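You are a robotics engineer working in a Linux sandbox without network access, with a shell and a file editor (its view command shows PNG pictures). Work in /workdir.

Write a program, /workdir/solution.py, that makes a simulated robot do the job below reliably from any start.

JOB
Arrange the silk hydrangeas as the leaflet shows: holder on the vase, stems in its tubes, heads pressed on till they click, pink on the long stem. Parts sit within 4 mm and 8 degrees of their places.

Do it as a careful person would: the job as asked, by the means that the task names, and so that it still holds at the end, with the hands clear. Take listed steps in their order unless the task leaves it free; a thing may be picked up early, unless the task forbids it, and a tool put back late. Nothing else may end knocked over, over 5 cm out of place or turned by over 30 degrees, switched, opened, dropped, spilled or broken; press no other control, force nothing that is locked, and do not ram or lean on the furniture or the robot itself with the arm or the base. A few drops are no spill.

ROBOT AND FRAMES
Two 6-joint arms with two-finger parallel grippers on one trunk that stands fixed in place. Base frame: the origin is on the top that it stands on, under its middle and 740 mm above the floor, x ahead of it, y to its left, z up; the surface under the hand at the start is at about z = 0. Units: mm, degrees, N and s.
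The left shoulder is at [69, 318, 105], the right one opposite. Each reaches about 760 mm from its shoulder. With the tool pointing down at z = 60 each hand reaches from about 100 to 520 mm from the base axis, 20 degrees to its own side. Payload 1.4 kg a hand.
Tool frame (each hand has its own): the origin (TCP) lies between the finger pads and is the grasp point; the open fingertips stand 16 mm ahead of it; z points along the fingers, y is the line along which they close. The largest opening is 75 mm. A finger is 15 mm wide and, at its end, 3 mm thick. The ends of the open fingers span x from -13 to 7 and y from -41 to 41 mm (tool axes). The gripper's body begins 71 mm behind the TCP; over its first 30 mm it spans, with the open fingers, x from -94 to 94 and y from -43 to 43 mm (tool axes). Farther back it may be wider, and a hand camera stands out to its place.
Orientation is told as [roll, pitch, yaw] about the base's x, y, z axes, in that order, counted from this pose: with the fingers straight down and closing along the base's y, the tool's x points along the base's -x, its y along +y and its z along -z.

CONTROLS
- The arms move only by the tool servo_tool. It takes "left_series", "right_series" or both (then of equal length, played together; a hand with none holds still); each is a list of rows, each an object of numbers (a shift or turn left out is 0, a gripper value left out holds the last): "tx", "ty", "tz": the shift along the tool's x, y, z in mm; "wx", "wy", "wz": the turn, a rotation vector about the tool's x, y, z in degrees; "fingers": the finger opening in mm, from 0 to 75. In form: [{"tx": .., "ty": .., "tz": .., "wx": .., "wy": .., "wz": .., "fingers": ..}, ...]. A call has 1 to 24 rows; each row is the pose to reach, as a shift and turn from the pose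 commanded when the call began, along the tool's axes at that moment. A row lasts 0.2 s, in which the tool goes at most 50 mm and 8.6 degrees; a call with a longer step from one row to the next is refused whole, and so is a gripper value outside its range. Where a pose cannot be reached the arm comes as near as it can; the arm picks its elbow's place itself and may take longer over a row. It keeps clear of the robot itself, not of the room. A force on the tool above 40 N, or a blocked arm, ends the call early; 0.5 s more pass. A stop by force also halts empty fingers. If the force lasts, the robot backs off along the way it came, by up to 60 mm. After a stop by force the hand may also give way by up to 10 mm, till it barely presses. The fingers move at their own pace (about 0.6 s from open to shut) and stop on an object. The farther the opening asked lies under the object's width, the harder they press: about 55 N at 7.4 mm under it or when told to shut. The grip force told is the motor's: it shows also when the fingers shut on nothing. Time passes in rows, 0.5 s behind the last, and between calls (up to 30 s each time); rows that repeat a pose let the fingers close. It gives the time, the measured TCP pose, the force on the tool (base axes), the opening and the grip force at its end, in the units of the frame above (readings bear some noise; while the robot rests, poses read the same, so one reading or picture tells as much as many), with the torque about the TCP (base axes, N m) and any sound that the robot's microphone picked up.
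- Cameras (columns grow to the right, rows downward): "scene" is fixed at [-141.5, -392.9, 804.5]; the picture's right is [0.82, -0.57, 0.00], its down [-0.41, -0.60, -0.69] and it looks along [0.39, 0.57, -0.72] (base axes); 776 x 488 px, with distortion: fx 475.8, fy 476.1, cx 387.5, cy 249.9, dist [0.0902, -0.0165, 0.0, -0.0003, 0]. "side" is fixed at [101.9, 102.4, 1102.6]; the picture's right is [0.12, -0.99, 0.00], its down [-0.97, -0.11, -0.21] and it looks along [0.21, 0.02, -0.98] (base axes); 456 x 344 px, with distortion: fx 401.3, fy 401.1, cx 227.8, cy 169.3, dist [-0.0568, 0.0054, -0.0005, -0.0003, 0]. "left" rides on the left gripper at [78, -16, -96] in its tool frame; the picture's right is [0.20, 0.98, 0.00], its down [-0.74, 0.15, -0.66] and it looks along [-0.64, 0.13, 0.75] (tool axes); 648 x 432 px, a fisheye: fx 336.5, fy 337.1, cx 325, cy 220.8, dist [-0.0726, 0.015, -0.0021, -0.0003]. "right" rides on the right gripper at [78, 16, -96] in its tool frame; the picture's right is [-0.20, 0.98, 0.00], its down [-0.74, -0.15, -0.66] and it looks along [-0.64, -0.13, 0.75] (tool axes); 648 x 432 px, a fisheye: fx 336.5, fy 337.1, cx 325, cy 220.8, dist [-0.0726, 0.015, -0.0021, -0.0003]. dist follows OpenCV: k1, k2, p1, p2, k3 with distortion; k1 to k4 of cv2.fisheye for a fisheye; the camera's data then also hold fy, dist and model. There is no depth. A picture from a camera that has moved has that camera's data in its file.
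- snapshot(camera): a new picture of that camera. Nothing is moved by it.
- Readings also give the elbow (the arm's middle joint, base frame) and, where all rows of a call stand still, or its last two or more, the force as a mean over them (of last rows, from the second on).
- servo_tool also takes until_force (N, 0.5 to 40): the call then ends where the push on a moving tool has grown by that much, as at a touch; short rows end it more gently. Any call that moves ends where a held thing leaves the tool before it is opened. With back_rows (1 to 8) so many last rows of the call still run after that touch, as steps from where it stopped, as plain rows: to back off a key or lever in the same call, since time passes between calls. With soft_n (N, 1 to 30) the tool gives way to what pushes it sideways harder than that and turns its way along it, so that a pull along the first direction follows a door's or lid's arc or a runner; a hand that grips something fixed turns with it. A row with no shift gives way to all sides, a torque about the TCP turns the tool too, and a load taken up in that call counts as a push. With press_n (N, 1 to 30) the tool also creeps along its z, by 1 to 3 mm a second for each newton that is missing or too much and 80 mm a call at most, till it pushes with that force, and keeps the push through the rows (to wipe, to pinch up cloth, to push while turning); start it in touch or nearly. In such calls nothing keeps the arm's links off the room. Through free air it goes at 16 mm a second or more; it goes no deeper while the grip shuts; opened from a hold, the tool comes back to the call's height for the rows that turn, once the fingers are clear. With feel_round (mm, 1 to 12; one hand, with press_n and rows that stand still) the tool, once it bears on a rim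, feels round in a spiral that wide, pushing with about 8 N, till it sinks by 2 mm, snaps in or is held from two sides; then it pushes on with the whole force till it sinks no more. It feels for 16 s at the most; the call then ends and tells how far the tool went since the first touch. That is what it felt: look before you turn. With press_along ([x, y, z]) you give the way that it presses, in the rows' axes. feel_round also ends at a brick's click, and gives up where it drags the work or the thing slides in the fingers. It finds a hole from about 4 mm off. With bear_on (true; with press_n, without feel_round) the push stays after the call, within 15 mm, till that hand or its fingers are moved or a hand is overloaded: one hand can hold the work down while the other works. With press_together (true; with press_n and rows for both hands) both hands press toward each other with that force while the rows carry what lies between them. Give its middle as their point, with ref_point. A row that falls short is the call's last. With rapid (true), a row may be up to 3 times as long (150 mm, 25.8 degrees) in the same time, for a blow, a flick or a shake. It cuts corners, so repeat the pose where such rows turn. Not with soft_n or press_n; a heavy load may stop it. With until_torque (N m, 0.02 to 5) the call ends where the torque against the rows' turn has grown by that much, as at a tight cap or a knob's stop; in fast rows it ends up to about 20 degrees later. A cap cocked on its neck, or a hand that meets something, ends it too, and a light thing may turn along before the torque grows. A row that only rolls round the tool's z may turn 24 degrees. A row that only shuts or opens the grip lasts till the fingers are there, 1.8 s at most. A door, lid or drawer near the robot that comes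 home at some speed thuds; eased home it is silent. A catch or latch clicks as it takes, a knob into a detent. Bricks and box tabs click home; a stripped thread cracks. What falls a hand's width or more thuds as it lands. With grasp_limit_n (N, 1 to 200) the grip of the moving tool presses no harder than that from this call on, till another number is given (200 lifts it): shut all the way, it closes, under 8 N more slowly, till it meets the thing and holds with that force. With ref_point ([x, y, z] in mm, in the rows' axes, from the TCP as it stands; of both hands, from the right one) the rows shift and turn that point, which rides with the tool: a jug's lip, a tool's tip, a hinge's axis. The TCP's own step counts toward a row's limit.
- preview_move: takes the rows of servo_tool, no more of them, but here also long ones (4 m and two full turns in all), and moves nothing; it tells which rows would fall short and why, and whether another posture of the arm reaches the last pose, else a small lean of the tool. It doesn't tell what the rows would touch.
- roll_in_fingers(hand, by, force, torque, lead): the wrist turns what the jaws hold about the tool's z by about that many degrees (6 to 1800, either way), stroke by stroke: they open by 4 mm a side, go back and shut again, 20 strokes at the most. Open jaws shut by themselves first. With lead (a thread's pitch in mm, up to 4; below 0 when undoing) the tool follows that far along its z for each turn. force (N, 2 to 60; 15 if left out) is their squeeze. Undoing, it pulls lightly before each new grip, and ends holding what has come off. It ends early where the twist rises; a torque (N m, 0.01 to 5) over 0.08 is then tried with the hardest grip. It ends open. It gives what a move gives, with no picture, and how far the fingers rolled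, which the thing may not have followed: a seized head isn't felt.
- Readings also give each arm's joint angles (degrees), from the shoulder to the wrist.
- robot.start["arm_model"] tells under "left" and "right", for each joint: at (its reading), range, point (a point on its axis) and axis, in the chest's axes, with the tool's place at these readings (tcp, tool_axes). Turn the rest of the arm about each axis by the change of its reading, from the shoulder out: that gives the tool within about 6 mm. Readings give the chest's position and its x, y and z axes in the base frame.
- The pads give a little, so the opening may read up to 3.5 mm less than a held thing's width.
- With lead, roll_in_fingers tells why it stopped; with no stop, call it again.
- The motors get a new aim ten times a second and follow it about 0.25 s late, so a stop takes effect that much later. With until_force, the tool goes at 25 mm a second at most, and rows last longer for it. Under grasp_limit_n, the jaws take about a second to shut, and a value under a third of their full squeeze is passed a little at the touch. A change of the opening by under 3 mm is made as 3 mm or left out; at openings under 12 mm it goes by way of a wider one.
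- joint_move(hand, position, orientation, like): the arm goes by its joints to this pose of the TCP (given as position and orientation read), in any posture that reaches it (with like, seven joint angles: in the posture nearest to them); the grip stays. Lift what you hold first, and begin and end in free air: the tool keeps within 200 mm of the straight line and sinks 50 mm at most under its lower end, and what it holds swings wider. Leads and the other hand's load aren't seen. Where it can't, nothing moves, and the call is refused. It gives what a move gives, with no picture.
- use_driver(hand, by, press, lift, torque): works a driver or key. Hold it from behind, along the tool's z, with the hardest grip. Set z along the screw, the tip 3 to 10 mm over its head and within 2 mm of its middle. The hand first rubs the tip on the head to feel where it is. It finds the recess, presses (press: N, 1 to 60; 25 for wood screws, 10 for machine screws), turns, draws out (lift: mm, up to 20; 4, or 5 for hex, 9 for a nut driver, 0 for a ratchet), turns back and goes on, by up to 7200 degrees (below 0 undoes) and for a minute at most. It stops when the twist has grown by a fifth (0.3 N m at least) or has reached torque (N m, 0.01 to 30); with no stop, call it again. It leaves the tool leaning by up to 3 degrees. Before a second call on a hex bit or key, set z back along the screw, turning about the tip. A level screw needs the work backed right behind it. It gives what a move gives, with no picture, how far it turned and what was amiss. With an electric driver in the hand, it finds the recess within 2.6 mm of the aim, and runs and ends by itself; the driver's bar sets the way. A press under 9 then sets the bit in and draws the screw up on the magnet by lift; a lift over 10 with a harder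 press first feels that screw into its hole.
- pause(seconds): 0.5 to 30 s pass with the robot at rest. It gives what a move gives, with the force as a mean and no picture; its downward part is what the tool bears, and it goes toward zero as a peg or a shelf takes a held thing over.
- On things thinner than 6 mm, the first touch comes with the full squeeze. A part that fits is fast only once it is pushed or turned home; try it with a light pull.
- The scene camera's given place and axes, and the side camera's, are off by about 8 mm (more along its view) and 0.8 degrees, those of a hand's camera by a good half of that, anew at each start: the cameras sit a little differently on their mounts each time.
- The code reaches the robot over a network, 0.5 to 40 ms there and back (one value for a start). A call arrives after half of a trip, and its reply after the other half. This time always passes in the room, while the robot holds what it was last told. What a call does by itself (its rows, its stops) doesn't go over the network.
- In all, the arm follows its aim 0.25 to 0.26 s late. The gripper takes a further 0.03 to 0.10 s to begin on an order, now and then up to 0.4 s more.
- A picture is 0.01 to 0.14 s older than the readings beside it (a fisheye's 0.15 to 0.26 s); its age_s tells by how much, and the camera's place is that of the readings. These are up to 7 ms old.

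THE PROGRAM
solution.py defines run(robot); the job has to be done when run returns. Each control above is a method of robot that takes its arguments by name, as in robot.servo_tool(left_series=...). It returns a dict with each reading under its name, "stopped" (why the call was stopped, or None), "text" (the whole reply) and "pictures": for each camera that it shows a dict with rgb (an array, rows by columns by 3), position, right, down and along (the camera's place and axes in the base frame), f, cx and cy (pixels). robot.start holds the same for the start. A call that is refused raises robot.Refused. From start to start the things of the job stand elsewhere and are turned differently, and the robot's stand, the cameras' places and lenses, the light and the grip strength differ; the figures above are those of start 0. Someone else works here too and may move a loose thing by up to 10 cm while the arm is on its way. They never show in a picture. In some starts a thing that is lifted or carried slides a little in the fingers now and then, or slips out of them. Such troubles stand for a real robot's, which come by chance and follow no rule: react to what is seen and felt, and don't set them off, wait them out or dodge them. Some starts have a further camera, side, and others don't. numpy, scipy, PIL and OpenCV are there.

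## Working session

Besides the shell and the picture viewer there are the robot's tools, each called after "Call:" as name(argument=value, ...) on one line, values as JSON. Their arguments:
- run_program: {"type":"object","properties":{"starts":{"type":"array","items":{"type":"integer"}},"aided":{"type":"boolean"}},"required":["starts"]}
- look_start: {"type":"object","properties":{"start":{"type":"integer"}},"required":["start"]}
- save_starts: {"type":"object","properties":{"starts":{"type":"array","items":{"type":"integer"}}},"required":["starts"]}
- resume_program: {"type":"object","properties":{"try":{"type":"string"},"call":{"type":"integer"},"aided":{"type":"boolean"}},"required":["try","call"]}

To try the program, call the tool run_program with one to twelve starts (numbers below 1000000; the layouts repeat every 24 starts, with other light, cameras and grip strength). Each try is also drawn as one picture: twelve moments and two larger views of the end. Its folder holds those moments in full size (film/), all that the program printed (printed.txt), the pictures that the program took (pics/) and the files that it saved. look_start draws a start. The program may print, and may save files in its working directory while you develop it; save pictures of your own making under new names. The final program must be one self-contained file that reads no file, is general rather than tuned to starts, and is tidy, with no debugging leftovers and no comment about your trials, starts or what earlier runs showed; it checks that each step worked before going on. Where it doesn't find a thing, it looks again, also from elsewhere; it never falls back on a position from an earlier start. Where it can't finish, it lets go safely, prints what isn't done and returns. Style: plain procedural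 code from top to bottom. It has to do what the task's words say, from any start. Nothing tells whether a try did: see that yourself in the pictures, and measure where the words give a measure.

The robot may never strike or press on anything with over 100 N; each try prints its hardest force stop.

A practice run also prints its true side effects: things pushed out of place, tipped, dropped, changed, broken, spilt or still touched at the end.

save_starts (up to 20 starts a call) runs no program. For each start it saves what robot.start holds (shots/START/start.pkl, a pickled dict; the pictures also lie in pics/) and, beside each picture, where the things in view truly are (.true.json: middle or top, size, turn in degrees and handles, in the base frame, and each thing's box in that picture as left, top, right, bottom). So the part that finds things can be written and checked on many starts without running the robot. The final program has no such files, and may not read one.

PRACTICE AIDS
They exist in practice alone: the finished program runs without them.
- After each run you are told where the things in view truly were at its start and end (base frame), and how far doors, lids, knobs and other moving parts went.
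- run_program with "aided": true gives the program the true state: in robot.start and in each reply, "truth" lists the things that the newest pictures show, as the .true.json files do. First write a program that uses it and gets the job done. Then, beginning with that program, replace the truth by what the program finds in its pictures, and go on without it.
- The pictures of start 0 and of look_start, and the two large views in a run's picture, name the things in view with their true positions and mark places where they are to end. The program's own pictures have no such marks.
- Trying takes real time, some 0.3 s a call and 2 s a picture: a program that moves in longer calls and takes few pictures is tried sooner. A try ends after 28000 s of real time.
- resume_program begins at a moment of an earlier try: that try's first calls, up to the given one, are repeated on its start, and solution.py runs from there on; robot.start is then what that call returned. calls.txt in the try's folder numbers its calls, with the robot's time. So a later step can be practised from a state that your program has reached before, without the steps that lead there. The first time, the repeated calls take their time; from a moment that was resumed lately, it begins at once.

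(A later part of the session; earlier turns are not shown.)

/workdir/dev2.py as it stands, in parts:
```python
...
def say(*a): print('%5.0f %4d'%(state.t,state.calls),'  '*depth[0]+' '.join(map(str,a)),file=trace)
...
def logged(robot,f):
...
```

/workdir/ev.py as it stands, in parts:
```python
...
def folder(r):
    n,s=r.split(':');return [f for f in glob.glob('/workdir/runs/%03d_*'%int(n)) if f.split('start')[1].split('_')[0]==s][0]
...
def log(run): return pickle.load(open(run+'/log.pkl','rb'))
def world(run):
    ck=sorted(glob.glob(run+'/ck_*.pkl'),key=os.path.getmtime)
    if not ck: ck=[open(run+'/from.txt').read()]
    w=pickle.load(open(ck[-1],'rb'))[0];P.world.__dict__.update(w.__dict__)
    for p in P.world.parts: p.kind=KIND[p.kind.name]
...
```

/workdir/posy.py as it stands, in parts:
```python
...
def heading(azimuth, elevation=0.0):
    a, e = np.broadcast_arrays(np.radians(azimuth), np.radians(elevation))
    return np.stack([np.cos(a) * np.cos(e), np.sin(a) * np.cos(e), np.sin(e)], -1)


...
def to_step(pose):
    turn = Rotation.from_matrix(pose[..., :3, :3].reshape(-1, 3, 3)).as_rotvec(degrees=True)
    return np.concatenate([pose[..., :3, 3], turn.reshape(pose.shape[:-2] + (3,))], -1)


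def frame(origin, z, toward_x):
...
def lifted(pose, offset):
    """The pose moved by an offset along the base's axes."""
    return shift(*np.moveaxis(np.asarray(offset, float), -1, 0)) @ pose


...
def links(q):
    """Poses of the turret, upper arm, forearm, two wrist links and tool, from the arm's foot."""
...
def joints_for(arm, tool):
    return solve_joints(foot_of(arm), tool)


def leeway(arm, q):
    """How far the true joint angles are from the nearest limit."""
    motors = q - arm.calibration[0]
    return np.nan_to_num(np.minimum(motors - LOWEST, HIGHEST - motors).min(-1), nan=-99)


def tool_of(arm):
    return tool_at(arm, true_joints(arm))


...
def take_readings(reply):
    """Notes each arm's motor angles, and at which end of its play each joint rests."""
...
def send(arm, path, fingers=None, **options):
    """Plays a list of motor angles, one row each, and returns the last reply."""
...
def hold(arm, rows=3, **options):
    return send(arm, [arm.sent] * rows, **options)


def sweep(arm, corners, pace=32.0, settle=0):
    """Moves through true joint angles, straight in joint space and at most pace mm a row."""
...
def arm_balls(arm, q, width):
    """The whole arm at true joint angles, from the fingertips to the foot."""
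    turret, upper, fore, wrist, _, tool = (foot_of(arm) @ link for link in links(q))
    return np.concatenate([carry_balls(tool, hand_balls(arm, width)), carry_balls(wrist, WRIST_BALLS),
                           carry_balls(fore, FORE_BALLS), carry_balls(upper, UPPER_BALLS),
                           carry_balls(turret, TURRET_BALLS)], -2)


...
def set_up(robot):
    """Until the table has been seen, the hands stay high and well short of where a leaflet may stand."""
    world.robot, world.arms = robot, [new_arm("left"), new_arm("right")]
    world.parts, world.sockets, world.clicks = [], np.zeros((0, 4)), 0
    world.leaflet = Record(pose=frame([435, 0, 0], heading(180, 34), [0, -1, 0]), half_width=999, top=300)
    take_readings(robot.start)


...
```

```bash
cd /workdir && cat src/70_plan.py src/80_handle.py src/90_run.py; cat dev2.py ev.py tr.sh
```

```text
# ---------------------------------------------------------------- choosing how to hold a part

STAND_OFF, APPROACH = 60.0, 22.0  # of the hand from a part, and of a part from the mouth of its place


def grips(kind, pose, count):
    """Random poses of a kind in the tool's axes, and what speaks against each."""
    lean, twist, aside = dice.uniform(-100, 100, count), 0, np.ones(count)
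    if is_head(kind):
        held, depth, twist = shift(z=BLOOM), np.zeros(count), dice.uniform(-70, 70, count)
        costs = (twist / 60) ** 2
    elif kind is HOLDER:
        held, depth, costs = dice.choice(TUBES, count) @ shift(z=-9), dice.uniform(2, 8, count), 0
    else:
        along, depth = dice.uniform(58, min(kind.length - 20, 100), count), dice.uniform(3, 10, count)
        held, aside, costs = shift(z=along), dice.uniform(-3, 4, count), (along - 60) / 40
        costs += 1.5 * (lean > -55) * (lean < 25) * (kind.length - along < 50)  # the collar lies between the pads
    tools = held @ spin("z", dice.uniform(0, 360, count)) @ spin("y", 180 + lean) @ spin("z", twist) @ shift(aside)
    tips = carry_balls(pose @ tools, hand_balls(world.arms[0], kind.opening)[:10])
    sunk = ground_under(kind, pose) - (tips[..., 2] - tips[..., 3]).min(1)
    depth = np.maximum(depth, (sunk + 0.3) / np.maximum(-(pose @ tools)[:, 2, 2], 0.2))
    costs += np.where(depth < 14, ((depth - 4) / 7) ** 2 + ((aside - 1) / 5) ** 2, np.inf)
    return inv(tools @ shift(z=-depth)), costs


def ground_under(kind, pose):
    balls = carry_balls(pose, kind.balls)
    return np.minimum((balls[..., 2] - balls[..., 3]).min(-1), FLOOR)


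def seats(part, count):
    """Random poses in which the part sits in its place, and what speaks against each."""
    seat = part.support.pose @ part.seat
    if is_head(part.kind):
        return seat @ spin("z", dice.uniform(0, 360, count)), np.zeros(count)
    if part.kind is HOLDER:  # one tube leans away from the robot, as in the leaflet
        turns = dice.normal(size=count) * 20
        seat = frame(seat[:3, 3], seat[:3, 2], heading(0)) @ spin("z", 120 * dice.integers(3, size=count))
        return seat @ spin("z", turns), (turns / 12) ** 2
    anyhow = dice.random(count) < 0.3  # the leaves point outward, or else the stem is turned afterwards
    turns = np.where(anyhow, dice.uniform(-180, 180, count), 0)
    return seat @ spin("z", turns), anyhow * (5 + abs(turns) / 60)


def resting_places(part, count):
    """Random poses just above free spots of the table, in which the part would stay."""
    spots = np.c_[dice.uniform(170, 480, 3000), dice.uniform(-550, 550, 3000), np.full(3000, 30), np.zeros(3000)]
    spots = spots[on_table(spots[:, :3], 70) & (gaps(spots, surroundings(world.arms[0], [part], False)) > 65)]
    spots = dice.choice(spots[:, :3], count)
    poses = spin("z", dice.uniform(0, 360, count)) @ spin("y", 110 if is_head(part.kind) else part.kind.lean)
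    balls = carry_balls(poses, part.kind.balls)
    spots[:, 2] = FLOOR - (balls[..., 2] - balls[..., 3]).min(1)
    spots[:, :2] -= carry(poses, part.kind.core[None, :3])[:, 0, :2]
    return lifted(poses, spots), norm(spots - core_of(part), axis=1) / 300


def way_out(pose):
    """A part that stands, perhaps in or on another, goes along its axis; one that lies goes straight up."""
    return np.where(pose[..., 2:3, 2] > 0.85, pose[..., :3, 2], UP)


def stations(grip, pose, rise):
    """The tool's poses at a part, drawn back from it, and with the part raised."""
    tool = pose @ inv(grip)
    return np.stack([tool, tool @ shift(z=-STAND_OFF), lifted(tool, rise * way_out(pose))], -3)


def room_at(arm, part, grip, pose, q):
    """The least free distance for taking or leaving a part at a pose, with the arm at its stations."""
    kind, around = part.kind, surroundings(arm, [part], partner=False)
    q = np.concatenate([q, (q[:, :1] + q[:, 1:2]) / 2], 1)
    room = clearance(arm, q, kind.opening, around, ground_under(kind, pose)[:, None, None] + 7).min(1)
    own = carry_balls(grip, kind.balls)
    for back in (0, 12, 25):
        room = np.minimum(room, gaps(hand_balls(arm, kind.opening) - [0, 0, back, 0], own).min(-1) + 3)
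    fits = gaps(hand_balls(arm, kind.thickness + 9), own).min(-1) > -1
    return np.where(fits & (gaps(hand_balls(arm, 0) - [0, 0, STAND_OFF, 0], own).min(-1) > 6), room, -1)


def choose(part, pose, goals, goal_costs, strict=3.0):
    """The best arm, grip and goal for a part that lies at a pose, or that is held if the pose is None."""
    count, best = len(goals), None
    for arm in world.arms if pose is not None else [part.arm]:
        if pose is None:
            grip, costs, ends = np.broadcast_to(part.pose, goals.shape), goal_costs, [goals]
        else:
            grip, costs = grips(part.kind, pose, count)
            costs, ends = costs + goal_costs, [goals, np.broadcast_to(pose, goals.shape)]
        q = [joints_for(arm, stations(grip, end, part.kind.depth + APPROACH)) for end in ends]
        free = np.min([leeway(arm, joints).min(1) for joints in q], 0)
        costs = costs + 8 / (free.clip(0) + 1) + 0.6 * (grip[:, 0, 3] < 0)
        order = np.argsort(np.where(free > strict, costs, np.inf))[:np.sum((free > strict) & (costs < np.inf))]
        for batch in (order[k:k + 100] for k in range(0, min(len(order), 1500), 100)):
            if best is not None and costs[batch[0]] + 0.8 > best.cost:
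                break
            rooms = [room_at(arm, part, grip[batch], end[batch], joints[batch]) for end, joints in zip(ends, q)]
            totals = costs[batch] + sum(np.where(room > 0.6 * strict, 6 / (1 + room.clip(0)), np.inf) for room in rooms)
            if totals.min() < (np.inf if best is None else best.cost):
                k = batch[totals.argmin()]
                best = Record(arm=arm, grip=grip[k], goal=goals[k], cost=totals.min())
    return best


def stopover(part):
    """A plan to lay the part down so that it can be taken from there to its place."""
    for _ in range(12):
        plan = choose(part, part.pose if part.arm is None else None, *resting_places(part, 1500))
        if plan is not None and choose(part, plan.goal, *seats(part, 8000)) is not None:
            return plan
    raise Setback(f"no grip brings the {part.kind.name} to its place")


# ---------------------------------------------------------------- taking a part and leaving it

def draw_back(arm, opening):
    """Opens the fingers and takes them straight away from what lay between them."""
    part = arm.held
    if part is not None:
        part.pose, part.arm, arm.held = pose_of(part), None, None
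    hold(arm, 2, fingers=opening)
    arm.droop = np.zeros(6)
    creep(arm, np.eye(4), tool_of(arm) @ shift(z=-STAND_OFF), 15, 3)
    arm.claim = np.zeros((0, 4))


def take(part, plan):
    """Shuts the fingers on a part, after looking once more that it is still there."""
    arm, kind = plan.arm, part.kind
    park(other(arm))
    travel(arm, joints_for(arm, part.pose @ inv(plan.grip) @ shift(z=-STAND_OFF)))
    hold(arm, 2, fingers=kind.opening)
    view = snapshot(arm)
    if coverage(part, evidence(part, [view])) < 0.5 or not confirm(part, part.views + [view], 1):
        raise Setback(f"the {kind.name} has moved")
    off = creep(arm, np.eye(4), part.pose @ inv(plan.grip))
    if norm(off[:3]) < 3:
        hold(arm, 3, fingers=0, grasp_limit_n=kind.squeeze)
    if not 0.45 * kind.thickness < arm.width < 1.2 * kind.thickness + 2:
        draw_back(arm, kind.opening)
        raise Setback(f"the fingers missed the {kind.name}")
    part.pose, part.arm, arm.held = inv(tool_of(arm)) @ part.pose, arm, part


def check_grip(part):
    if part.arm.width < 0.3 * part.kind.thickness:
        part.pose, part.arm.held, part.arm = pose_of(part), None, None
        raise Setback(f"the {part.kind.name} has slipped out of the fingers")


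def lift(part):
    """Raises a gripped part clear of what it rested on, and sees how it lies in the fingers."""
    arm, pose = part.arm, pose_of(part)
    if is_head(part.kind) and core_of(part)[2] < 66:  # its peg stays behind
        world.sockets = np.vstack([world.sockets, (*pose[:2, 3], 22, 8)])
    creep(arm, part.pose, lifted(pose, (part.kind.depth + APPROACH) * way_out(pose)), 6, 2)
    check_grip(part)
    confirm(part, [snapshot(arm)], 1.5)


def lay_down(part, plan):
    arm = part.arm
    park(other(arm))
    travel(arm, joints_for(arm, stations(part.pose, plan.goal, part.kind.depth + APPROACH)[2]))
    check_grip(part)
    confirm(part, [snapshot(arm)], 1.5)
    creep(arm, part.pose, plan.goal)
    draw_back(arm, part.kind.opening)


# ---------------------------------------------------------------- putting a part in its place

def sight(part, watching=False):
    """Measures a part together with its support, from two sides. A hand may be watching already."""
    entry = part.support.pose @ part.seat @ shift(z=part.kind.depth)
    points = carry(entry, np.outer([-20, 0, 15, 40], UP))
    views = [snapshot(other(part.arm))] if watching else []
    while len(views) < 2:
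        views.append(look(free_arms(), points, entry[:3, 2], views))
    if part.arm is not None:
        views.append(snapshot(part.arm))
    for each in (part, part.support):
        if not confirm(each, views, 1.5 if watching else 4):
            raise Setback(f"the {each.kind.name} is not where it should be")
    measure([part, part.support], views, 1.5)


def misfit(part):
    """How far a part is off its place: sideways, along it, in tilt and, for a stem, in its turn."""
    pose = inv(part.support.pose @ part.seat) @ pose_of(part)
    turn = np.degrees(np.arctan2(pose[1, 0], pose[0, 0])) if part.kind.colour == GREEN else 0
    return np.array([norm(pose[:2, 3]), abs(pose[2, 3]), angle(pose[:3, 2], UP), abs(turn)])


def line_up(part, turn):
    """Brings a held part just over the mouth of its place."""
    arm, kind = part.arm, part.kind
    for attempt in range(6):
        check_grip(part)
        sight(part, attempt > 0)
        goal = part.support.pose @ part.seat @ turn
        if choose(part, None, goal[None], np.zeros(1), 1.0) is None:
            raise Setback(f"the {kind.name} lies badly in the fingers")
        off = to_step(inv(goal @ shift(z=kind.depth + 4)) @ pose_of(part))
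        if norm(off[:2]) < 1.0 and abs(off[2]) < 3 and norm(off[3:5]) < 2.5:
            return goal
        creep(arm, part.pose, goal @ shift(z=kind.depth + 4), 10, 0.7)
    raise Setback(f"the {kind.name} does not line up")


def put_in(part, plan):
    arm, kind = part.arm, part.kind
    q = joints_for(arm, stations(part.pose, plan.goal, kind.depth + APPROACH))
    park(other(arm))
    travel(arm, q[2])
    arm.claim = arm_balls(arm, q[:2], kind.opening).reshape(-1, 4)
    goal = line_up(part, inv(part.support.pose @ part.seat) @ plan.goal)
    creep(arm, part.pose, goal @ shift(z=min(4, kind.depth - 5) if kind.colour != GREEN else 8), 3, 0.9)
    snapshot(other(arm))
    if is_head(kind):
        part.clicked = press(arm, part.pose)
        snapshot(other(arm))
    draw_back(arm, kind.opening)


# ---------------------------------------------------------------- the job

def install(part, support, seat):
    """Works at one part until it is seen to sit in its place."""
    part.support, part.seat = support, seat
    for attempt in range(3):
        try:
            if part.arm is None:
                locate(part)
                plan = choose(part, part.pose, *seats(part, 20000)) or stopover(part)
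                take(part, plan)
                lift(part)
            plan = choose(part, None, *seats(part, 3000), 2.0)
            if plan is None:
                lay_down(part, stopover(part))
                continue
            put_in(part, plan)
            sight(part)
            print(part.kind.name, misfit(part))
            if np.all(misfit(part) < [3, 12, 7, 17]):
                part.done = True
                return
        except Setback as setback:
            print(setback)
    raise Setback(f"the {part.kind.name} is not in its place")


def run(robot):
    set_up(robot)
    take_stock(look_round())
    vase, holder, *heads = world.parts[:5]
    stems = sorted(world.parts[5:], key=lambda stem: -stem.kind.length)
    locate(vase)
    install(holder, vase, np.eye(4))
    tubes = TUBES[np.argsort(-(holder.pose @ TUBES)[:, 0, 3])]
    for stem, tube in zip(stems, tubes):
        install(stem, holder, tube @ shift(z=-TUBE_DEPTH))
    for head, stem in zip(heads, stems):
        install(head, stem, shift(z=stem.kind.length - PIN))
    for arm in world.arms:
        park(arm)
"tracing wrapper for development runs"
import os;os.environ['OMP_NUM_THREADS']='1';os.environ['OPENBLAS_NUM_THREADS']='1'
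import pickle,time,sys,traceback,copy,resource,numpy as np,cv2
cv2.setNumThreads(1)
import posy as P
np.set_printoptions(precision=1,suppress=True,linewidth=200)
W=P.world;trace=open('trace.txt','w',buffering=1);events=[];depth=[0];state=P.Record(t=0,calls=0,pics=0,truth=None)
def say(*a): print('%5.0f %4d'%(state.t,state.calls),'  '*depth[0]+' '.join(map(str,a)),file=trace)
class Logger:
    def __init__(s,robot): s.r=robot;s.start=robot.start;s.Refused=robot.Refused;s.log=[];s.spent=0
    def __getattr__(s,name):
        def f(**k):
            t=time.time();r=getattr(s.r,name)(**k);s.spent+=time.time()-t;state.calls+=1;state.t=r.get('t',state.t)
            rr=dict(r);rr['pictures']={c:{a:b for a,b in v.items() if a!='rgb'} for c,v in r.get('pictures',{}).items()}
            s.log.append((name,k,rr,[a.sent for a in W.arms]))
            if name=='snapshot': state.pics+=1;state.truth=r.get('truth')
            if r.get('stopped') or any(w in r['text'] for w in ('click','sound','thud','heard','out of reach')): say('!!',r.get('stopped'),'|',' '.join(l for l in r['text'].split('\n') if not l.startswith(('left_','right_','chest','t:')))[:300])
            return r
        return f
def brief(x):
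    if isinstance(x,P.Record):
        if hasattr(x,'kind'): return '<%s %d>'%(x.kind.name,[p is x for p in W.parts].index(True))
        if hasattr(x,'mount'): return x.name
        if hasattr(x,'rgb'): return 'v%d%s'%(x.number,x.arm.name[0])
        if hasattr(x,'grip'): return 'plan(%s cost %.1f grip %s)'%(x.arm.name,x.cost,P.to_step(x.grip))
    if isinstance(x,np.ndarray): return str(x) if x.size<8 else '.'
    if isinstance(x,(list,tuple)): return '['+' '.join(map(brief,x))+']' if len(x)<6 else '[..]'
    if isinstance(x,(float,np.floating)): return '%.2f'%x
    return str(x)
def where(p):
    if p.pose is None: return 'none'
    T=P.pose_of(p);return '%s az %.0f tilt %.1f%s'%(T[:3,3],np.degrees(np.arctan2(T[1,2],T[0,2])),P.angle(T[:3,2],P.UP),'')
def keep(name,parts,views):
    events.append(dict(name=name,t=state.t,call=state.calls,parts=[[p is x for p in W.parts].index(True) for x in parts],kinds=[p.kind.name for p in W.parts],held=[p.arm and p.arm.name for p in W.parts],truth=state.truth,
        views=[dict(number=v.number,arm=v.arm.name,camera=v.camera,lens=v.lens,focal=v.focal,centre=v.centre,states=copy.deepcopy(v.states),poses=[None if p.pose is None else P.pose_of(p,v) for p in W.parts]) for v in views]))
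def wrap(name,enter=False,after=None):
    if not hasattr(P,name): return
    f=getattr(P,name)
    def g(*a,**k):
        if enter: say(name,*map(brief,a));depth[0]+=1
        t=time.process_time();before=[p.pose for p in W.parts] if hasattr(W,'parts') else []
        try: r=f(*a,**k)
        except P.Setback as e:
            say(name,'SETBACK',e);raise
        finally: depth[0]-=enter
        extra=after(r,a,before) if after else ''
        t=time.process_time()-t
        if extra is not None and (not enter or r is not None or extra): say(name,*(() if enter else [brief(x) for x in a if brief(x)!='.']),'' if r is None else '-> '+brief(r),extra,'(%.0fs)'%t if t>1.5 else '')
        return r
    setattr(P,name,g)
def moved(p,before):
    b=before[[q is p for q in W.parts].index(True)]
    return where(p)+('' if b is None or p.pose is None else ' moved %s'%P.to_step(np.linalg.inv(b)@p.pose))
def a_snap(r,a,b): r.number=state.calls
def a_confirm(r,a,b): keep('confirm',[a[0]],a[1]);return ' '.join(notes)+' => '+moved(a[0],b)+(notes.clear() or '')
notes=[]
def a_like(r,a,b): notes.append('(fit %.2f cov %.2f)'%(getattr(a[0],'fit',0),r))
def a_measure(r,a,b):
    if len(a[0])<2: return None
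    keep('measure',a[0],a[1]);return ' ; '.join(moved(p,b)+' fit %.2f'%p.fit for p in a[0])
def a_hold(r,a,b):
    if a[0].width>1 or depth[0]>1: say('hold',a[0].name,'width %.1f'%a[0].width,'grip %.0f'%r[a[0].name+'_grasp_force'])
def install_hooks():
    wrap('snapshot',after=a_snap);wrap('confirm',after=a_confirm);wrap('coverage',after=a_like);wrap('measure',after=a_measure);wrap('hold',after=a_hold)
    wrap('search',after=lambda r,a,b:where(a[0]));wrap('creep',after=lambda r,a,b:'F %s'%a[0].force);wrap('misfit')
    wrap('choose');wrap('find_way',after=lambda r,a,b:'NO WAY' if r is None else None)
    for n in 'take_stock install locate take lift lay_down put_in line_up sight press draw_back stopover'.split(): wrap(n,True)
def checkpoint(name):
    r=W.robot;W.robot=None
    saved=[(p,getattr(p,'views',[])) for p in W.parts]
    for p,_ in saved: p.views=[]
    pickle.dump((W,P.dice.bit_generator.state,state.calls),open(f'ck_{name}.pkl','wb'));W.robot=r;say('checkpoint',name)
    for p,v in saved: p.views=v
def restore(path,robot):
    w,d,state.calls=pickle.load(open(path,'rb'));W.__dict__.update(w.__dict__);W.robot=robot;P.dice.bit_generator.state=d
    kinds={k.name:k for k in (P.VASE,P.HOLDER,P.LONG_STEM,P.SHORT_STEM,P.PINK_HEAD,P.WHITE_HEAD)}
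    for p in W.parts: p.kind=kinds[p.kind.name]
def logged(robot,f):
    install_hooks();L=Logger(robot);t0=time.time();inner=P.install
    def install(part,*a):
        checkpoint([p is part for p in W.parts].index(True))
        try: return inner(part,*a)
        finally: save()
    def save(): pickle.dump(L.log,open('log.pkl','wb'));pickle.dump(events,open('events.pkl','wb'))
    P.install=install
    try: f(L)
    except P.Setback as e: print("GAVE UP",e)
    except Exception: traceback.print_exc(file=sys.stdout,limit=-3)
    finally:
        save();print('calls',state.calls,'pics',state.pics,'real %.0f robot %.0f cpu %.0f mem %d'%(time.time()-t0,L.spent,time.process_time(),resource.getrusage(0).ru_maxrss/1e3))
"views of logged events:  ev.py RUN CALL[,CALL] [half] "
import os;os.environ['OMP_NUM_THREADS']='1'
import sys,pickle,glob,numpy as np,cv2,dev,tools,posy as P
KIND={k.name:k for k in (P.VASE,P.HOLDER,P.LONG_STEM,P.SHORT_STEM,P.PINK_HEAD,P.WHITE_HEAD)}
def folder(r):
    n,s=r.split(':');return [f for f in glob.glob('/workdir/runs/%03d_*'%int(n)) if f.split('start')[1].split('_')[0]==s][0]
def events(run): return pickle.load(open(run+'/events.pkl','rb'))
def log(run): return pickle.load(open(run+'/log.pkl','rb'))
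def world(run):
    ck=sorted(glob.glob(run+'/ck_*.pkl'),key=os.path.getmtime)
    if not ck: ck=[open(run+'/from.txt').read()]
    w=pickle.load(open(ck[-1],'rb'))[0];P.world.__dict__.update(w.__dict__)
    for p in P.world.parts: p.kind=KIND[p.kind.name]
_files={}
def image(run,number,arm):
    if run not in _files:
        L=log(run);first=int(open(run+'/first.txt').read()) if os.path.exists(run+'/first.txt') else 0
        calls=[first+i+1 for i,e in enumerate(L) if e[0]=='snapshot']
        F=sorted((f for f in glob.glob(run+'/pics/*.png') if not f.split('/')[-1].startswith('000')),key=lambda f:int(f.split('/')[-1].split('_')[0]))
        _files[run]=dict(zip(calls,F[-len(calls):] if first else F))
    return tools.rd(_files[run][number]) if number in _files[run] else np.zeros((432,648,3),np.uint8)
def view(run,v):
    arm=P.world.arms[v['arm']=='right'];V=P.Record(**v);V.arm=arm;V.rgb=image(run,v['number'],v['arm']);P.develop(V);V.camera=v['camera'];V.states=v['states'];return V
def setup(run,e):
    "the world's parts as after the event; returns parts and views"
    V=[view(run,v) for v in e['views']]
    for p,k,T in zip(P.world.parts,e['kinds'],V[-1].poses): p.kind,p.pose,p.arm=KIND[k],T,None
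    for i,p in enumerate(P.world.parts):
        if e.get('held') and e['held'][i]: p.arm=P.world.arms[e['held'][i]=='right'];p.pose=np.linalg.inv(V[-1].states[p.arm.name].tool)@p.pose
    return [P.world.parts[i] for i in e['parts']],V
def find(run,call,name=None): return [e for e in events(run) if e['call']==call and name in (None,e['name'])][-1]
def survey(run,calibrated=True):
    "the first 34 views of a run, with the arms calibrated (cached)"
    L=log(run)
    if L[0][0]=='start': L=L[1:]
    R=P.Record(start=next(e[2] for e in L if 'left_position' in e[2]));P.set_up(R);V=[]
    F=sorted((f for f in glob.glob(run+'/pics/*.png') if not f.split('/')[-1].startswith('000')),key=lambda f:int(f.split('/')[-1].split('_')[0]))
    for i,(n,k,r,sent) in enumerate(L):
        if n=='snapshot':
            r['pictures'][k['camera']]['rgb']=tools.rd(F[len(V)]);R.snapshot=lambda camera:r
            V.append(P.snapshot(P.world.arms[k['camera']=='right']));V[-1].number=i+1;V[-1].arm.sample=V[-1]
            if len(V)==34: break
        elif 'left_position' in r: P.take_readings(r)
    if not os.path.exists(run+'/cal2.pkl'):
        spots=P.calibrate(V);pickle.dump(([a.calibration for a in P.world.arms],spots),open(run+'/cal2.pkl','wb'))
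    c,spots=pickle.load(open(run+'/cal2.pkl','rb'))
    for a,k in zip(P.world.arms,c): a.calibration=k
    for v in V: P.develop(v)
    return V,spots
if __name__=='__main__':
    half=float(sys.argv[1]);balls='b' in sys.argv[2];ims=[];cols=int(sys.argv[2][-1])
    for spec in sys.argv[3:]:
        r,calls=spec.split('@');run=folder(r);world(run)
        for c in calls.split(','):
            parts,V=setup(run,find(run,int(c)))
            for v in V[-3:]:
                T=P.pose_of(parts[0],v);X=T[:3,3] if len(parts)>1 else P.carry(T,parts[0].kind.core[None,:3])[0]
                im=dev.overlay(v,parts,X,half,360,balls=balls,edges='n' not in sys.argv[2]);cv2.putText(im,'%s v%d%s %.0f'%(r,v.number,v.arm.name[0],np.linalg.norm(v.camera[:3,3]-X)),(4,14),0,.5,(255,255,255),1);ims.append(im)
    tools.mosaic(ims,cols,'tmp/a.png')
#!/bin/bash
# tr.sh RUN:START FROMCALL TOCALL
d=$(python -c "
import glob;n,s='$1'.split(':');print([f for f in glob.glob('/workdir/runs/%03d_*'%int(n)) if f.split('start')[1].split('_')[0]==s][0])")
awk -v a=${2:-0} -v b=${3:-99999} '$2>=a && $2<=b' $d/trace.txt | cut -c7- | sed -E 's/ +/ /g; s/\[ /[/g; s/ \]/]/g; s/(short|long) stem/stem/g; s/ head / /g' | grep -v -E "(line_up|put_in|install|take|sight) SETBACK" | cut -c1-${4:-230}
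```

View /workdir/tmp/a.png

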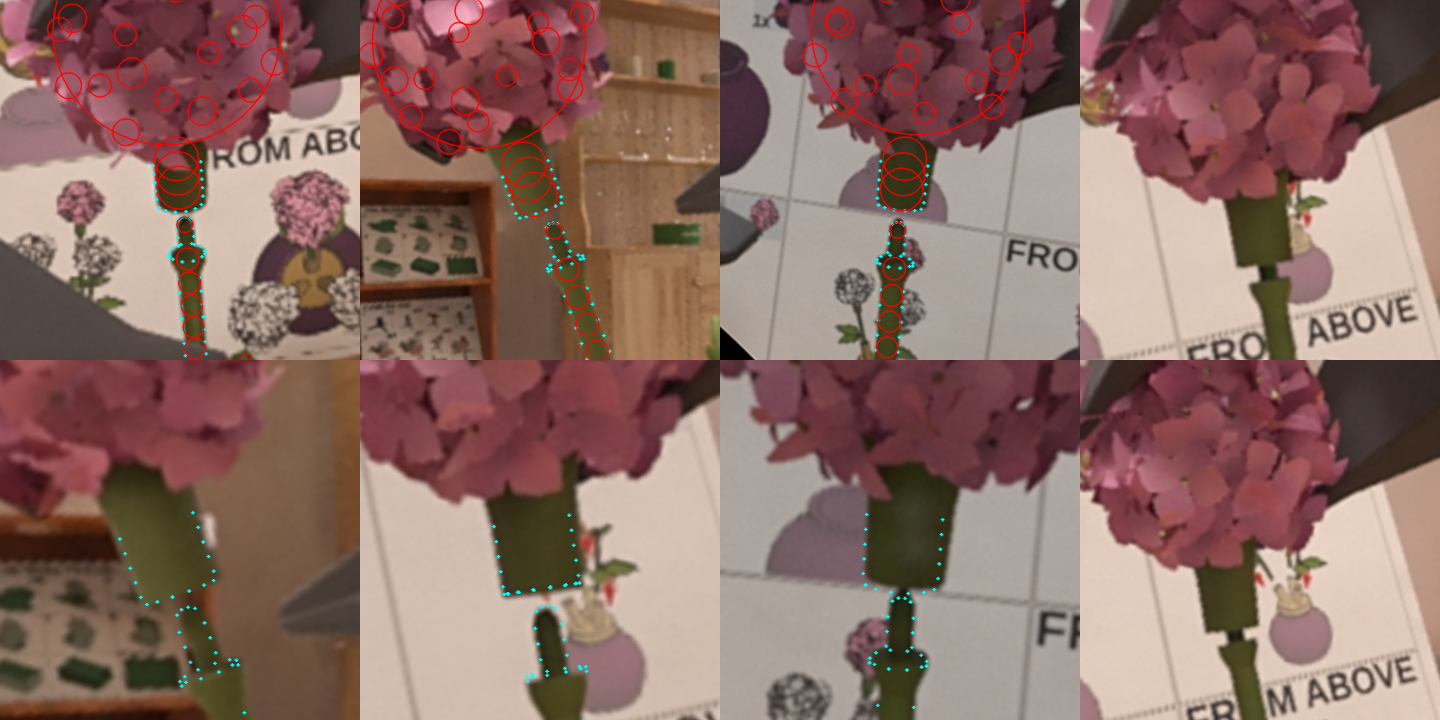

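```bash
cd /workdir && ./tr.sh 13:1 600 760 200; cat > t21.py <<'E'
import ev,posy as P,numpy as np,sys
np.set_printoptions(precision=1,suppress=True,linewidth=200)
run=ev.folder(sys.argv[1]);L=ev.log(run);a,b=int(sys.argv[2]),int(sys.argv[3])
for i in range(a,b):
    n,k,r,s=L[i-1]
    if n=='snapshot': print(i,n,k);continue
    h='left' if 'left_series' in k else 'right'
    print(i,h[0],len(k[h+'_series']),'%.0f'%r['t'],np.array(r[h+'_position']),np.array(r[h+'_orientation']),'F',np.array(r[h+'_force']),np.array(r[h+'_ft_torque']).round(2)*100,r[h+'_gripper_width'],np.delete(r[h+'_joint angles'],2))
E
python t21.py 13:1 674 712
```

```text
 603 creep right 10 0.70 -> [0.7 0.1 -0.6 -1.3 1.8 2.3] F [6.6 1.8 4.6] 
 603 sight <pink 2> True
 607 confirm <pink 2> [v604l v606l v607r] 1.50 -> True (fit 0.48 cov 0.97) => [456.4 -56.9 222.6] az 12 tilt 20.4 moved [-0.5 -0.6 -0.9 -2.6 -3.5 -3.4] 
 607 confirm <stem 7> [v604l v606l v607r] 1.50 -> True (fit 0.83 cov 0.98) => [406.7 -56.5 95.2] az -0 tilt 21.4 moved [0. -0. 0.8 0.1 0.1 1.9] 
 607 measure [<pink 2> <stem 7>] [v604l v606l v607r] 1.50 [456.6 -56.9 222.9] az 11 tilt 19.1 moved [0.1 0. 0.4 0.7 -1.1 0.] fit 0.49 ; [406.4 -56.4 94.8] az -0 tilt 21.4 moved [-0.1 0.1 -0.5 0. 0. 0.
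 607 choose <pink 2> None [0.] 1.00 -> plan(right cost 0.9 grip [33.4 -20.3 20.4 10.6 -122.9 -48.3]) 
 613 creep right 10 0.70 -> [-0.2 0.7 -0.2 -0.4 -0.9 -2.6] F [0.7 0.7 -0.3] 
 613 sight <pink 2> True
 617 confirm <pink 2> [v614l v616l v617r] 1.50 -> True (fit 0.57 cov 0.95) => [456.7 -55.8 224.6] az -0 tilt 25.0 moved [-0.4 -0.1 0.4 0.2 4.5 1.8] 
 617 confirm <stem 7> [v614l v616l v617r] 1.50 -> True (fit 0.80 cov 0.97) => [405.9 -55.7 94.7] az -0 tilt 21.4 moved [-0.4 0.7 -0.3 0. 0. -2.5] 
 617 measure [<pink 2> <stem 7>] [v614l v616l v617r] 1.50 [456.8 -55.8 224.5] az 0 tilt 24.7 moved [0.2 0. -0. -0.2 -0.3 -0.] fit 0.57 ; [405.9 -55.6 94.7] az -0 tilt 21.4 moved [-0.1 0. -0. 0. 0. 0.]
 617 choose <pink 2> None [0.] 1.00 -> plan(right cost 0.8 grip [33.3 -20. 20. 10.2 -118.8 -46.2]) 
 622 creep right 10 0.70 -> [0.1 -0.1 0.3 -0.8 1.8 2.9] F [2.3 0.6 1.4] 
 622 sight <pink 2> True
 627 confirm <pink 2> [v623l v626l v627r] 1.50 -> True (fit 0.66 cov 0.94) => [458.3 -55.5 224.3] az -0 tilt 21.9 moved [1.7 0.6 0. 0.7 -1.3 0.] 
 627 confirm <stem 7> [v623l v626l v627r] 1.50 -> True (fit 0.82 cov 0.97) => [406.2 -55.9 95.1] az 0 tilt 21.3 moved [0.1 -0.2 0.5 -0.1 -0.1 0.8] 
 627 measure [<pink 2> <stem 7>] [v623l v626l v627r] 1.50 [458.5 -55.4 224.2] az -2 tilt 21.5 moved [0.2 0.1 -0. 0.5 -0.4 -0.] fit 0.64 ; [406.2 -55.8 95.1] az 0 tilt 21.4 moved [0. 0.1 0. 0. 0. -0.] 
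 627 choose <pink 2> None [0.] 1.00 -> plan(right cost 0.8 grip [32.2 -20.2 21.7 10.2 -120.9 -45.3]) 
 632 creep right 10 0.70 -> [-0.8 -0.9 -2.6 0.4 1.2 1.9] F [-2.9 -1.4 -5.5] 
 632 sight <pink 2> True
 636 confirm <pink 2> [v633l v635l v636r] 1.50 -> True (fit 0.63 cov 0.96) => [455.1 -57.6 223.3] az -0 tilt 20.8 moved [0.1 -1.1 0.5 -0.1 -1.7 -1.6] 
 636 confirm <stem 7> [v633l v635l v636r] 1.50 -> True (fit 0.82 cov 0.97) => [406.7 -55.6 94.9] az 0 tilt 21.2 moved [0.6 0.2 -0.1 0. -0.1 -0.9] 
 636 measure [<pink 2> <stem 7>] [v633l v635l v636r] 1.50 [455.2 -57.6 223.2] az -1 tilt 19.9 moved [0.2 0.1 -0. 0.4 -0.8 -0.] fit 0.61 ; [406.7 -55.7 94.8] az 0 tilt 21.2 moved [0. -0. -0. -0. -0. 0.
 636 choose <pink 2> None [0.] 1.00 -> plan(right cost 0.8 grip [31.5 -20.9 21.1 11.2 -123.5 -46.5]) 
 641 creep right 10 0.70 -> [0.7 -0.3 -0. 1.6 -1.1 0.6] F [3.3 0.6 2.8] 
 641 sight <pink 2> True
 646 confirm <pink 2> [v642l v645l v646r] 1.50 -> True (fit 0.61 cov 0.97) => [456.6 -56.3 223.6] az -0 tilt 18.9 moved [-0.8 -0.3 -0.3 -1.2 -1.3 0.] 
 646 confirm <stem 7> [v642l v645l v646r] 1.50 -> True (fit 0.85 cov 0.97) => [407.1 -56.1 94.2] az -0 tilt 21.1 moved [0.5 -0.4 -0.5 0.1 -0.1 0.8] 
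 646 measure [<pink 2> <stem 7>] [v642l v645l v646r] 1.50 [455.8 -55.6 223.8] az -1 tilt 19.3 moved [-0.8 0.6 -0.1 0.1 0.4 -0.] fit 0.58 ; [407. -56.1 94.3] az -0 tilt 21.1 moved [-0. -0.1 0.1 -0. 0. 
 646 choose <pink 2> None [0.] 1.00 -> plan(right cost 0.9 grip [32.9 -20.3 20.4 10.3 -123.9 -47.9]) 
 651 creep right 10 0.70 -> [0.2 -0.7 -1.9 0.6 -1.4 -1.3] F [-2. 0. -3.9] 
 651 choose <pink 2> None 2.00 -> plan(right cost 0.9 grip [32.9 -20.3 20.4 10.3 -123.9 -47.9]) 
 651 put_in <pink 2> plan(right cost 0.9 grip [32.9 -20.3 20.4 10.3 -123.9 -47.9])
 654 line_up <pink 2> .
 654 sight <pink 2> False
 661 confirm <pink 2> [v657l v660l v661r] 4 -> True (fit 0.58 cov 0.97) => [464. -57.6 245.] az -0 tilt 24.7 moved [-0.3 -0. 0.3 -0.6 4.5 1.9] 
 661 confirm <stem 7> [v657l v660l v661r] 4 -> True (fit 0.76 cov 0.98) => [406.1 -56.3 94.3] az -0 tilt 21.2 moved [-0.9 -0.2 -0.3 -0. 0.1 -0.5] 
 661 measure [<pink 2> <stem 7>] [v657l v660l v661r] 1.50 [464.1 -57.5 244.9] az -1 tilt 24.6 moved [0.1 0.1 -0.1 0.1 -0.1 0.] fit 0.58 ; [406.2 -56.2 94.2] az -0 tilt 21.2 moved [0.1 0.1 -0.1 0. 0. -
 661 choose <pink 2> None [0.] 1.00 -> plan(right cost 0.8 grip [32.9 -20. 20.3 9.6 -119.4 -46.3]) 
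 669 creep right 10 0.70 -> [-0.1 -0.2 -0.5 -0.7 2.1 2.4] F [7.5 1.9 4.1] 
 669 sight <pink 2> True
 674 confirm <pink 2> [v670l v673l v674r] 1.50 -> True (fit 0.56 cov 0.96) => [456.9 -56.1 222.4] az -3 tilt 21.0 moved [1.4 0.7 -0.5 1.5 -2.2 1.9] 
 674 confirm <stem 7> [v670l v673l v674r] 1.50 -> True (fit 0.79 cov 0.98) => [406.3 -56.2 94.5] az -0 tilt 21.4 moved [-0.1 -0. 0.4 0. 0.3 0.9] 
 674 measure [<pink 2> <stem 7>] [v670l v673l v674r] 1.50 [456.1 -56.1 222.9] az -2 tilt 20.4 moved [-0.9 -0. 0.2 0. -0.6 0.] fit 0.69 ; [406.6 -56.3 94.4] az -0 tilt 21.3 moved [0.3 -0.1 0. -0. -0.1 
 674 choose <pink 2> None [0.] 1.00 -> plan(right cost 0.8 grip [33. -19.9 21.2 7.4 -122.6 -44.2]) 
 674 line_up -> . (3s)
 683 creep right 3 0.90 -> [0.2 -0.1 0.1 0.8 0.5 3.] F [1.6 0.7 1.5] 
 684 press right .
 689 press -> False 
 690 draw_back right 75
 691 hold right width 74.5 grip 0
 696 creep right 15 3 -> [-0.3 2.3 -1.6 -0.4 -1.3 -0.1] F [2.6 1.7 1.1] 
 696 sight <pink 2>
 699 hold right width 0.0 grip 42
 701 confirm <pink 2> [v698l v701r] 4 -> True (fit 0.28 cov 0.88) => [471.8 -65.8 200.9] az 31 tilt 24.8 moved [13.9 -12.1 -5.1 -13.9 0.3 3.] 
 701 confirm <stem 7> [v698l v701r] 4 -> True (fit 0.79 cov 0.97) => [406.9 -56.8 93.3] az 1 tilt 21.2 moved [0.7 -0.5 -0.9 -0.5 -0.1 0.7] 
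 701 measure [<pink 2> <stem 7>] [v698l v701r] 1.50 [471.6 -65.8 201.] az 32 tilt 25.5 moved [-0.2 -0.1 -0. -0.5 0.6 -0.] fit 0.34 ; [406.9 -56.8 93.3] az 1 tilt 21.2 moved [0.1 -0. -0. -0. -0. 0.] fi
 701 misfit <pink 2> -> [23.7 0.8 12.7 0.] 
 701 misfit <pink 2> -> [23.7 0.8 12.7 0.] 
674 snapshot {'camera': 'right'}
675 r 3 1229 [476.3 -65.3 265.3] [ 40.8 -27.8 -19.6] F [6.4 2.3 5.3] [-5.  3.  2.] 53.6 [21.  17.3 65.2 51.5 74.6 36.7]
676 r 3 1230 [477.5 -64.6 270. ] [ 41.5 -28.2 -20. ] F [-2.3 -1.8 -3.4] [-6.  3.  8.] 53.6 [21.  17.4 64.5 51.4 74.5 36.9]
677 r 3 1231 [477.4 -64.8 265.1] [ 41.2 -27.7 -20.1] F [5.7 1.9 4.7] [-11.   8.   3.] 53.6 [21.  17.3 65.4 51.  74.5 37.2]
678 r 3 1232 [476.6 -65.4 260.4] [ 40.7 -27.2 -19.9] F [ 1.8  0.3 -0.4] [-1. -4. -2.] 53.6 [21.  17.3 66.1 51.  74.5 37.1]
679 r 3 1233 [476.5 -65.2 260.6] [ 40.7 -27.1 -20. ] F [5.4 0.9 3.6] [-4.  1.  3.] 53.6 [21.  17.3 66.1 51.  74.6 37.3]
680 r 3 1234 [476.6 -65.2 260.5] [ 40.8 -26.9 -20.2] F [-1.9 -0.6 -2.3] [ -3. -10.   6.] 53.6 [21.  17.3 66.1 51.  74.5 37.5]
681 r 3 1235 [476.5 -65.4 260.5] [ 40.7 -27.1 -19.9] F [2.9 0.5 0.6] [ 1.  0. -4.] 53.6 [21.  17.3 66.1 51.  74.6 37.2]
682 r 3 1236 [476.6 -65.3 260.6] [ 40.8 -27.  -20.1] F [-1.7 -0.6 -4.1] [ -2. -12.   3.] 53.6 [21.  17.3 66.1 51.  74.5 37.4]
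683 r 3 1238 [476.6 -65.6 260.6] [ 40.7 -27.2 -19.9] F [1.6 0.7 1.5] [ 5.  5. -4.] 53.6 [21.  17.3 66.1 51.  74.6 37.1]
684 snapshot {'camera': 'left'}
685 r 2 1239 [474.7 -64.  258. ] [ 40.2 -26.9 -19.4] F [0.5 0.2 3.6] [4. 9. 0.] 53.5 [21.2 17.4 66.3 51.2 74.6 37. ]
686 r 2 1240 [475.7 -64.7 256.7] [ 40.  -27.2 -19.3] F [-2.6 -1.7  1.5] [ 2.  6. -3.] 53.5 [21.2 17.4 66.5 50.9 74.8 36.8]
687 r 2 1240 [478.6 -63.2 255.9] [ 40.5 -27.7 -19.5] F [3.4 0.4 7.9] [-10.  16.   2.] 53.5 [21.3 17.4 67.1 49.6 74.8 36.7]
688 r 2 1241 [482.4 -61.4 255.1] [ 41.3 -28.5 -19.8] F [ 4.4  0.5 10.5] [-16.  14.  -1.] 53.5 [21.3 17.4 68.  47.8 74.8 36.7]
689 r 5 1243 [483.6 -60.9 257.7] [ 41.9 -28.7 -20.1] F [-1.5 -1.4 -0.1] [-7. 14. -1.] 53.5 [21.2 17.3 67.8 47.5 74.6 37. ]
690 snapshot {'camera': 'left'}
691 r 2 1244 [483.6 -60.9 257.8] [ 41.9 -28.7 -20.2] F [ 0.4 -0.4 -0.2] [ 1. -1. -1.] 74.5 [21.2 17.3 67.8 47.4 74.6 37. ]
692 r 4 1245 [477.9 -66.8 265.4] [ 41.2 -29.5 -20.4] F [3.3 1.8 0.3] [12. -5.  0.] 74.5 [21.2 15.9 67.7 48.8 75.7 36.6]
693 r 4 1247 [471.5 -73.1 271.9] [ 40.2 -30.5 -20.1] F [ 4.   1.  -0.2] [ 7. -6. -3.] 74.5 [21.2 14.5 67.7 50.4 76.7 35.7]
694 r 4 1248 [464.  -80.  279.7] [ 41.1 -29.6 -20.3] F [ 0.4  1.  -1.2] [-2. -5. -6.] 74.5 [20.1 13.1 67.6 52.  75.  35.7]
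695 r 4 1249 [457.4 -85.2 290.3] [ 42.  -29.7 -20.7] F [2.  0.6 0.6] [ 2. -5. -7.] 74.5 [19.4 11.5 67.6 53.  74.1 35.6]
696 r 4 1251 [450.2 -90.8 299.8] [ 42.7 -29.8 -21.2] F [2.6 1.7 1.1] [ 0. -5. -9.] 74.5 [18.9  9.9 67.5 54.2 73.6 35.6]
697 l 7 1253 [434.8 -24.7 228.6] [-58.    5.7  24.6] F [-7.2  2.  -3.1] [  4. -12.   1.] 0.0 [25.6 16.5 86.9 27.1 54.3 70.3]
698 snapshot {'camera': 'left'}
699 r 1 1256 [449.7 -91.1 300.1] [ 42.8 -29.7 -21.2] F [3.5 1.3 2.8] [-2. -6. -1.] 0.0 [18.8  9.9 67.5 54.3 73.4 35.7]
700 r 16 1260 [ 435.9 -121.5  212. ] [ 57.6 -18.4 -20.3] F [0.1 1.8 2.9] [ -4.  11. -10.] 0.0 [  7.    3.6 101.8  28.   47.8  36.1]
701 snapshot {'camera': 'right'}Traceback (most recent call last):
  File "/workdir/t21.py", line 5, in <module>
    n,k,r,s=L[i-1]
            ~^^^^^
IndexError: list index out of range
```

```bash
cd /workdir && cat > t22.py <<'E'
import ev,posy as P,numpy as np,sys
np.set_printoptions(precision=2,suppress=True,linewidth=200)
E=[];T=[];Q=[]
for spec in ['13:1','13:2','13:7']:
  run=ev.folder(spec);L=ev.log(run);ev.world(run);W=P.world
  for i in range(len(L)-1):
    n,k,r,s=L[i]
    if n!='servo_tool' or r['stopped'] or 'reach' in r['text']: continue
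    h=0 if 'left_series' in k else 1;arm=W.arms[h];sent=L[i+1][3][h]
    if sent is None: continue
    P.take_readings(r);q=arm.q
    tools=arm.home@P.links(q+0.01*np.eye(7,6,-1))[-1]
    J=np.c_[(tools[1:,:3,3]-tools[0,:3,3])/1000,np.radians(P.to_step(tools[1:]@np.linalg.inv(tools[0]))[:,3:])]/np.radians(0.01)
    tau=J@np.r_[r[arm.name+'_force'],r[arm.name+'_ft_torque']]
    E.append(sent-q);T.append(-tau);Q.append(q)
    if spec=='13:1' and 675<=i+1<=689: print(i+1,sent-q,-tau, J[:,:3]@P.heading(0,69))
E=np.array(E);T=np.array(T)
for j in range(6):
    a=np.polyfit(np.radians(E[:,j]),T[:,j],1);print(j,a,np.std(T[:,j]-np.polyval(a,np.radians(E[:,j]))),np.std(T[:,j]))
E
python t22.py; python ev.py 60 b4 13:1@701; ls runs/013*start1*/ runs/013*start1*/film | head -40
```

```text
675 [-0.01 -1.08  0.53 -0.63  0.04  0.22] [ 0.52  1.26  2.56  1.94 -0.12 -0.18] [-0.08 -0.37 -0.38 -0.19 -0.01  0.02]
676 [-0.05 -1.12 -0.4  -1.36  0.06  0.76] [ 0.13 -1.13 -1.57 -1.04 -0.12  0.22] [-0.08 -0.37 -0.38 -0.19 -0.01  0.02]
677 [-0.09 -0.77  0.57 -0.58 -0.07  0.49] [ 0.52  1.05  2.2   1.64 -0.15 -0.14] [-0.08 -0.37 -0.38 -0.19 -0.01  0.02]
678 [-0.1  -0.72  0.46 -0.43 -0.13  0.33] [ 0.32 -0.43  0.06  0.31 -0.2   0.01] [-0.08 -0.37 -0.38 -0.19 -0.01  0.02]
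679 [-0.14 -0.71  0.37 -0.33 -0.24  0.65] [ 0.86  0.77  1.84  1.46 -0.26 -0.08] [-0.08 -0.37 -0.38 -0.19 -0.01  0.02]
680 [-0.13 -0.69  0.3  -0.26 -0.17  0.58] [-0.26 -0.65 -0.97 -0.6   0.    0.19] [-0.08 -0.37 -0.38 -0.19 -0.01  0.02]
681 [-0.14 -0.67  0.25 -0.21 -0.22 -0.69] [ 0.51 -0.18  0.5   0.62 -0.22 -0.06] [-0.08 -0.37 -0.38 -0.19 -0.01  0.02]
682 [-0.15 -0.64  0.22 -0.17 -0.18  0.6 ] [-0.18 -1.47 -1.6  -0.79 -0.12  0.22] [-0.08 -0.37 -0.38 -0.19 -0.01  0.02]
683 [-0.16 -0.62  0.2  -0.15 -0.27 -0.69] [ 0.12  0.38  0.7   0.5   0.01 -0.14] [-0.08 -0.37 -0.38 -0.19 -0.01  0.02]
685 [ 0.2   1.15  0.88  0.92  0.43 -0.63] [ 0.03  1.47  1.33  0.52  0.2  -0.16] [-0.08 -0.37 -0.38 -0.19 -0.01  0.02]
686 [ 0.3   1.39  1.79  1.23  0.29 -0.59] [ 0.12  1.09  0.21 -0.41  0.13 -0.04] [-0.08 -0.37 -0.38 -0.19 -0.01  0.02]
687 [ 0.35  1.51  2.32  2.64  0.28 -0.6 ] [ 0.62  2.91  3.13  1.52  0.07 -0.22] [-0.08 -0.37 -0.39 -0.19 -0.01  0.02]
688 [ 0.42  1.51  2.44  5.19  0.28 -0.62] [ 0.85  4.    4.25  2.08  0.03 -0.26] [-0.09 -0.38 -0.39 -0.19 -0.01  0.02]
689 [ 0.09  0.05  0.2   0.3   0.21 -0.23] [ 0.24  0.09 -0.38 -0.51 -0.04  0.01] [-0.09 -0.38 -0.39 -0.19 -0.01  0.02]
0 [34.47 -0.  ] 0.47747186242855544 0.5188805446467128
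1 [19.51  0.  ] 0.8637895268106267 0.9189379138227243
2 [81.73 -0.14] 0.6957079271246204 1.5752665021608074
3 [ 7.88 -0.04] 0.8807152231865594 0.9385805830927019
4 [-0.48  0.01] 0.21381402265829771 0.21388761099290016
5 [ 5.4  -0.01] 0.12147618971672679 0.13725344009487034
runs/013_start1/:
calls.txt
ck_1.pkl
ck_2.pkl
ck_5.pkl
ck_6.pkl
ck_7.pkl
events.pkl
film
film.png
log.pkl
pics
printed.txt
solution.py
trace.txt

runs/013_start1/film:
00_0s.png
01_38s.png
02_79s.png
03_116s.png
04_199s.png
05_285s.png
06_445s.png
07_616s.png
08_817s.png
09_958s.png
10_1119s.png
11_1260s.png
```

```bash
cd /workdir && cat > solution.py <<'E'
import sys;sys.path.insert(0,'/workdir')
import dev2,posy as P,numpy as np
def go(robot):
    P.set_up(robot);arm=P.world.arms[0];d=P.dice
    spot=P.tool_of(arm)[:3,3]*[1,1,0]
    n=40000
    T=P.frame(np.tile(spot+[0,0,10],(n,1)),-P.heading(d.uniform(0,360,n),d.uniform(30,55,n)),d.normal(size=(n,3)))
    q=P.joints_for(arm,T);ok=(P.leeway(arm,q)>30)&(P.leeway(arm,P.joints_for(arm,P.lifted(T,[0,0,80])))>10)&(P.leeway(arm,P.joints_for(arm,P.lifted(T,[0,0,-60])))>3);T,q=T[ok],q[ok]
    b=P.arm_balls(arm,q,0);ok=(b[:,28:-P.TRUNK_COUNT,2]-b[:,28:-P.TRUNK_COUNT,3]).min(1)>28;T,q=T[ok],q[ok]
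    lev=(P.links(q[:,None]+0.01*np.eye(6))[-1][...,2,3]-P.links(q)[-1][:,None,2,3])/np.radians(.01)
    P.hold(arm,1,fingers=0)
    for j in (3,4,5):
        k=abs(lev[:,j]).argmax();print(j,lev[k],q[k])
        P.sweep(arm,[P.joints_for(arm,P.lifted(T[k],[0,0,80]))]);P.sweep(arm,[P.joints_for(arm,P.lifted(T[k],[0,0,25]))],settle=3)
        for z in range(20,-20,-4):
            P.sweep(arm,[P.joints_for(arm,P.lifted(T[k],[0,0,z]))],settle=2)
            if P.tool_of(arm)[2,3]-10-z>9: break
        base=arm.q.copy();lead=-lev[k]/1000/np.radians([80,80,80,10,10,10])
        dev2.say('press',j)
        for f in list(range(2,22,2))+list(range(18,0,-3)):
            P.send(arm,list(np.linspace(arm.sent,base+f*lead,4)[1:])+[base+f*lead]*2)
            print(f,arm.force,arm.sent-arm.q,arm.q-base)
            if np.linalg.norm(arm.force)>30: break
        P.sweep(arm,[P.joints_for(arm,P.lifted(T[k],[0,0,80]))])
def run(robot): dev2.logged(robot,go)
E
```

```text
(no output)
```

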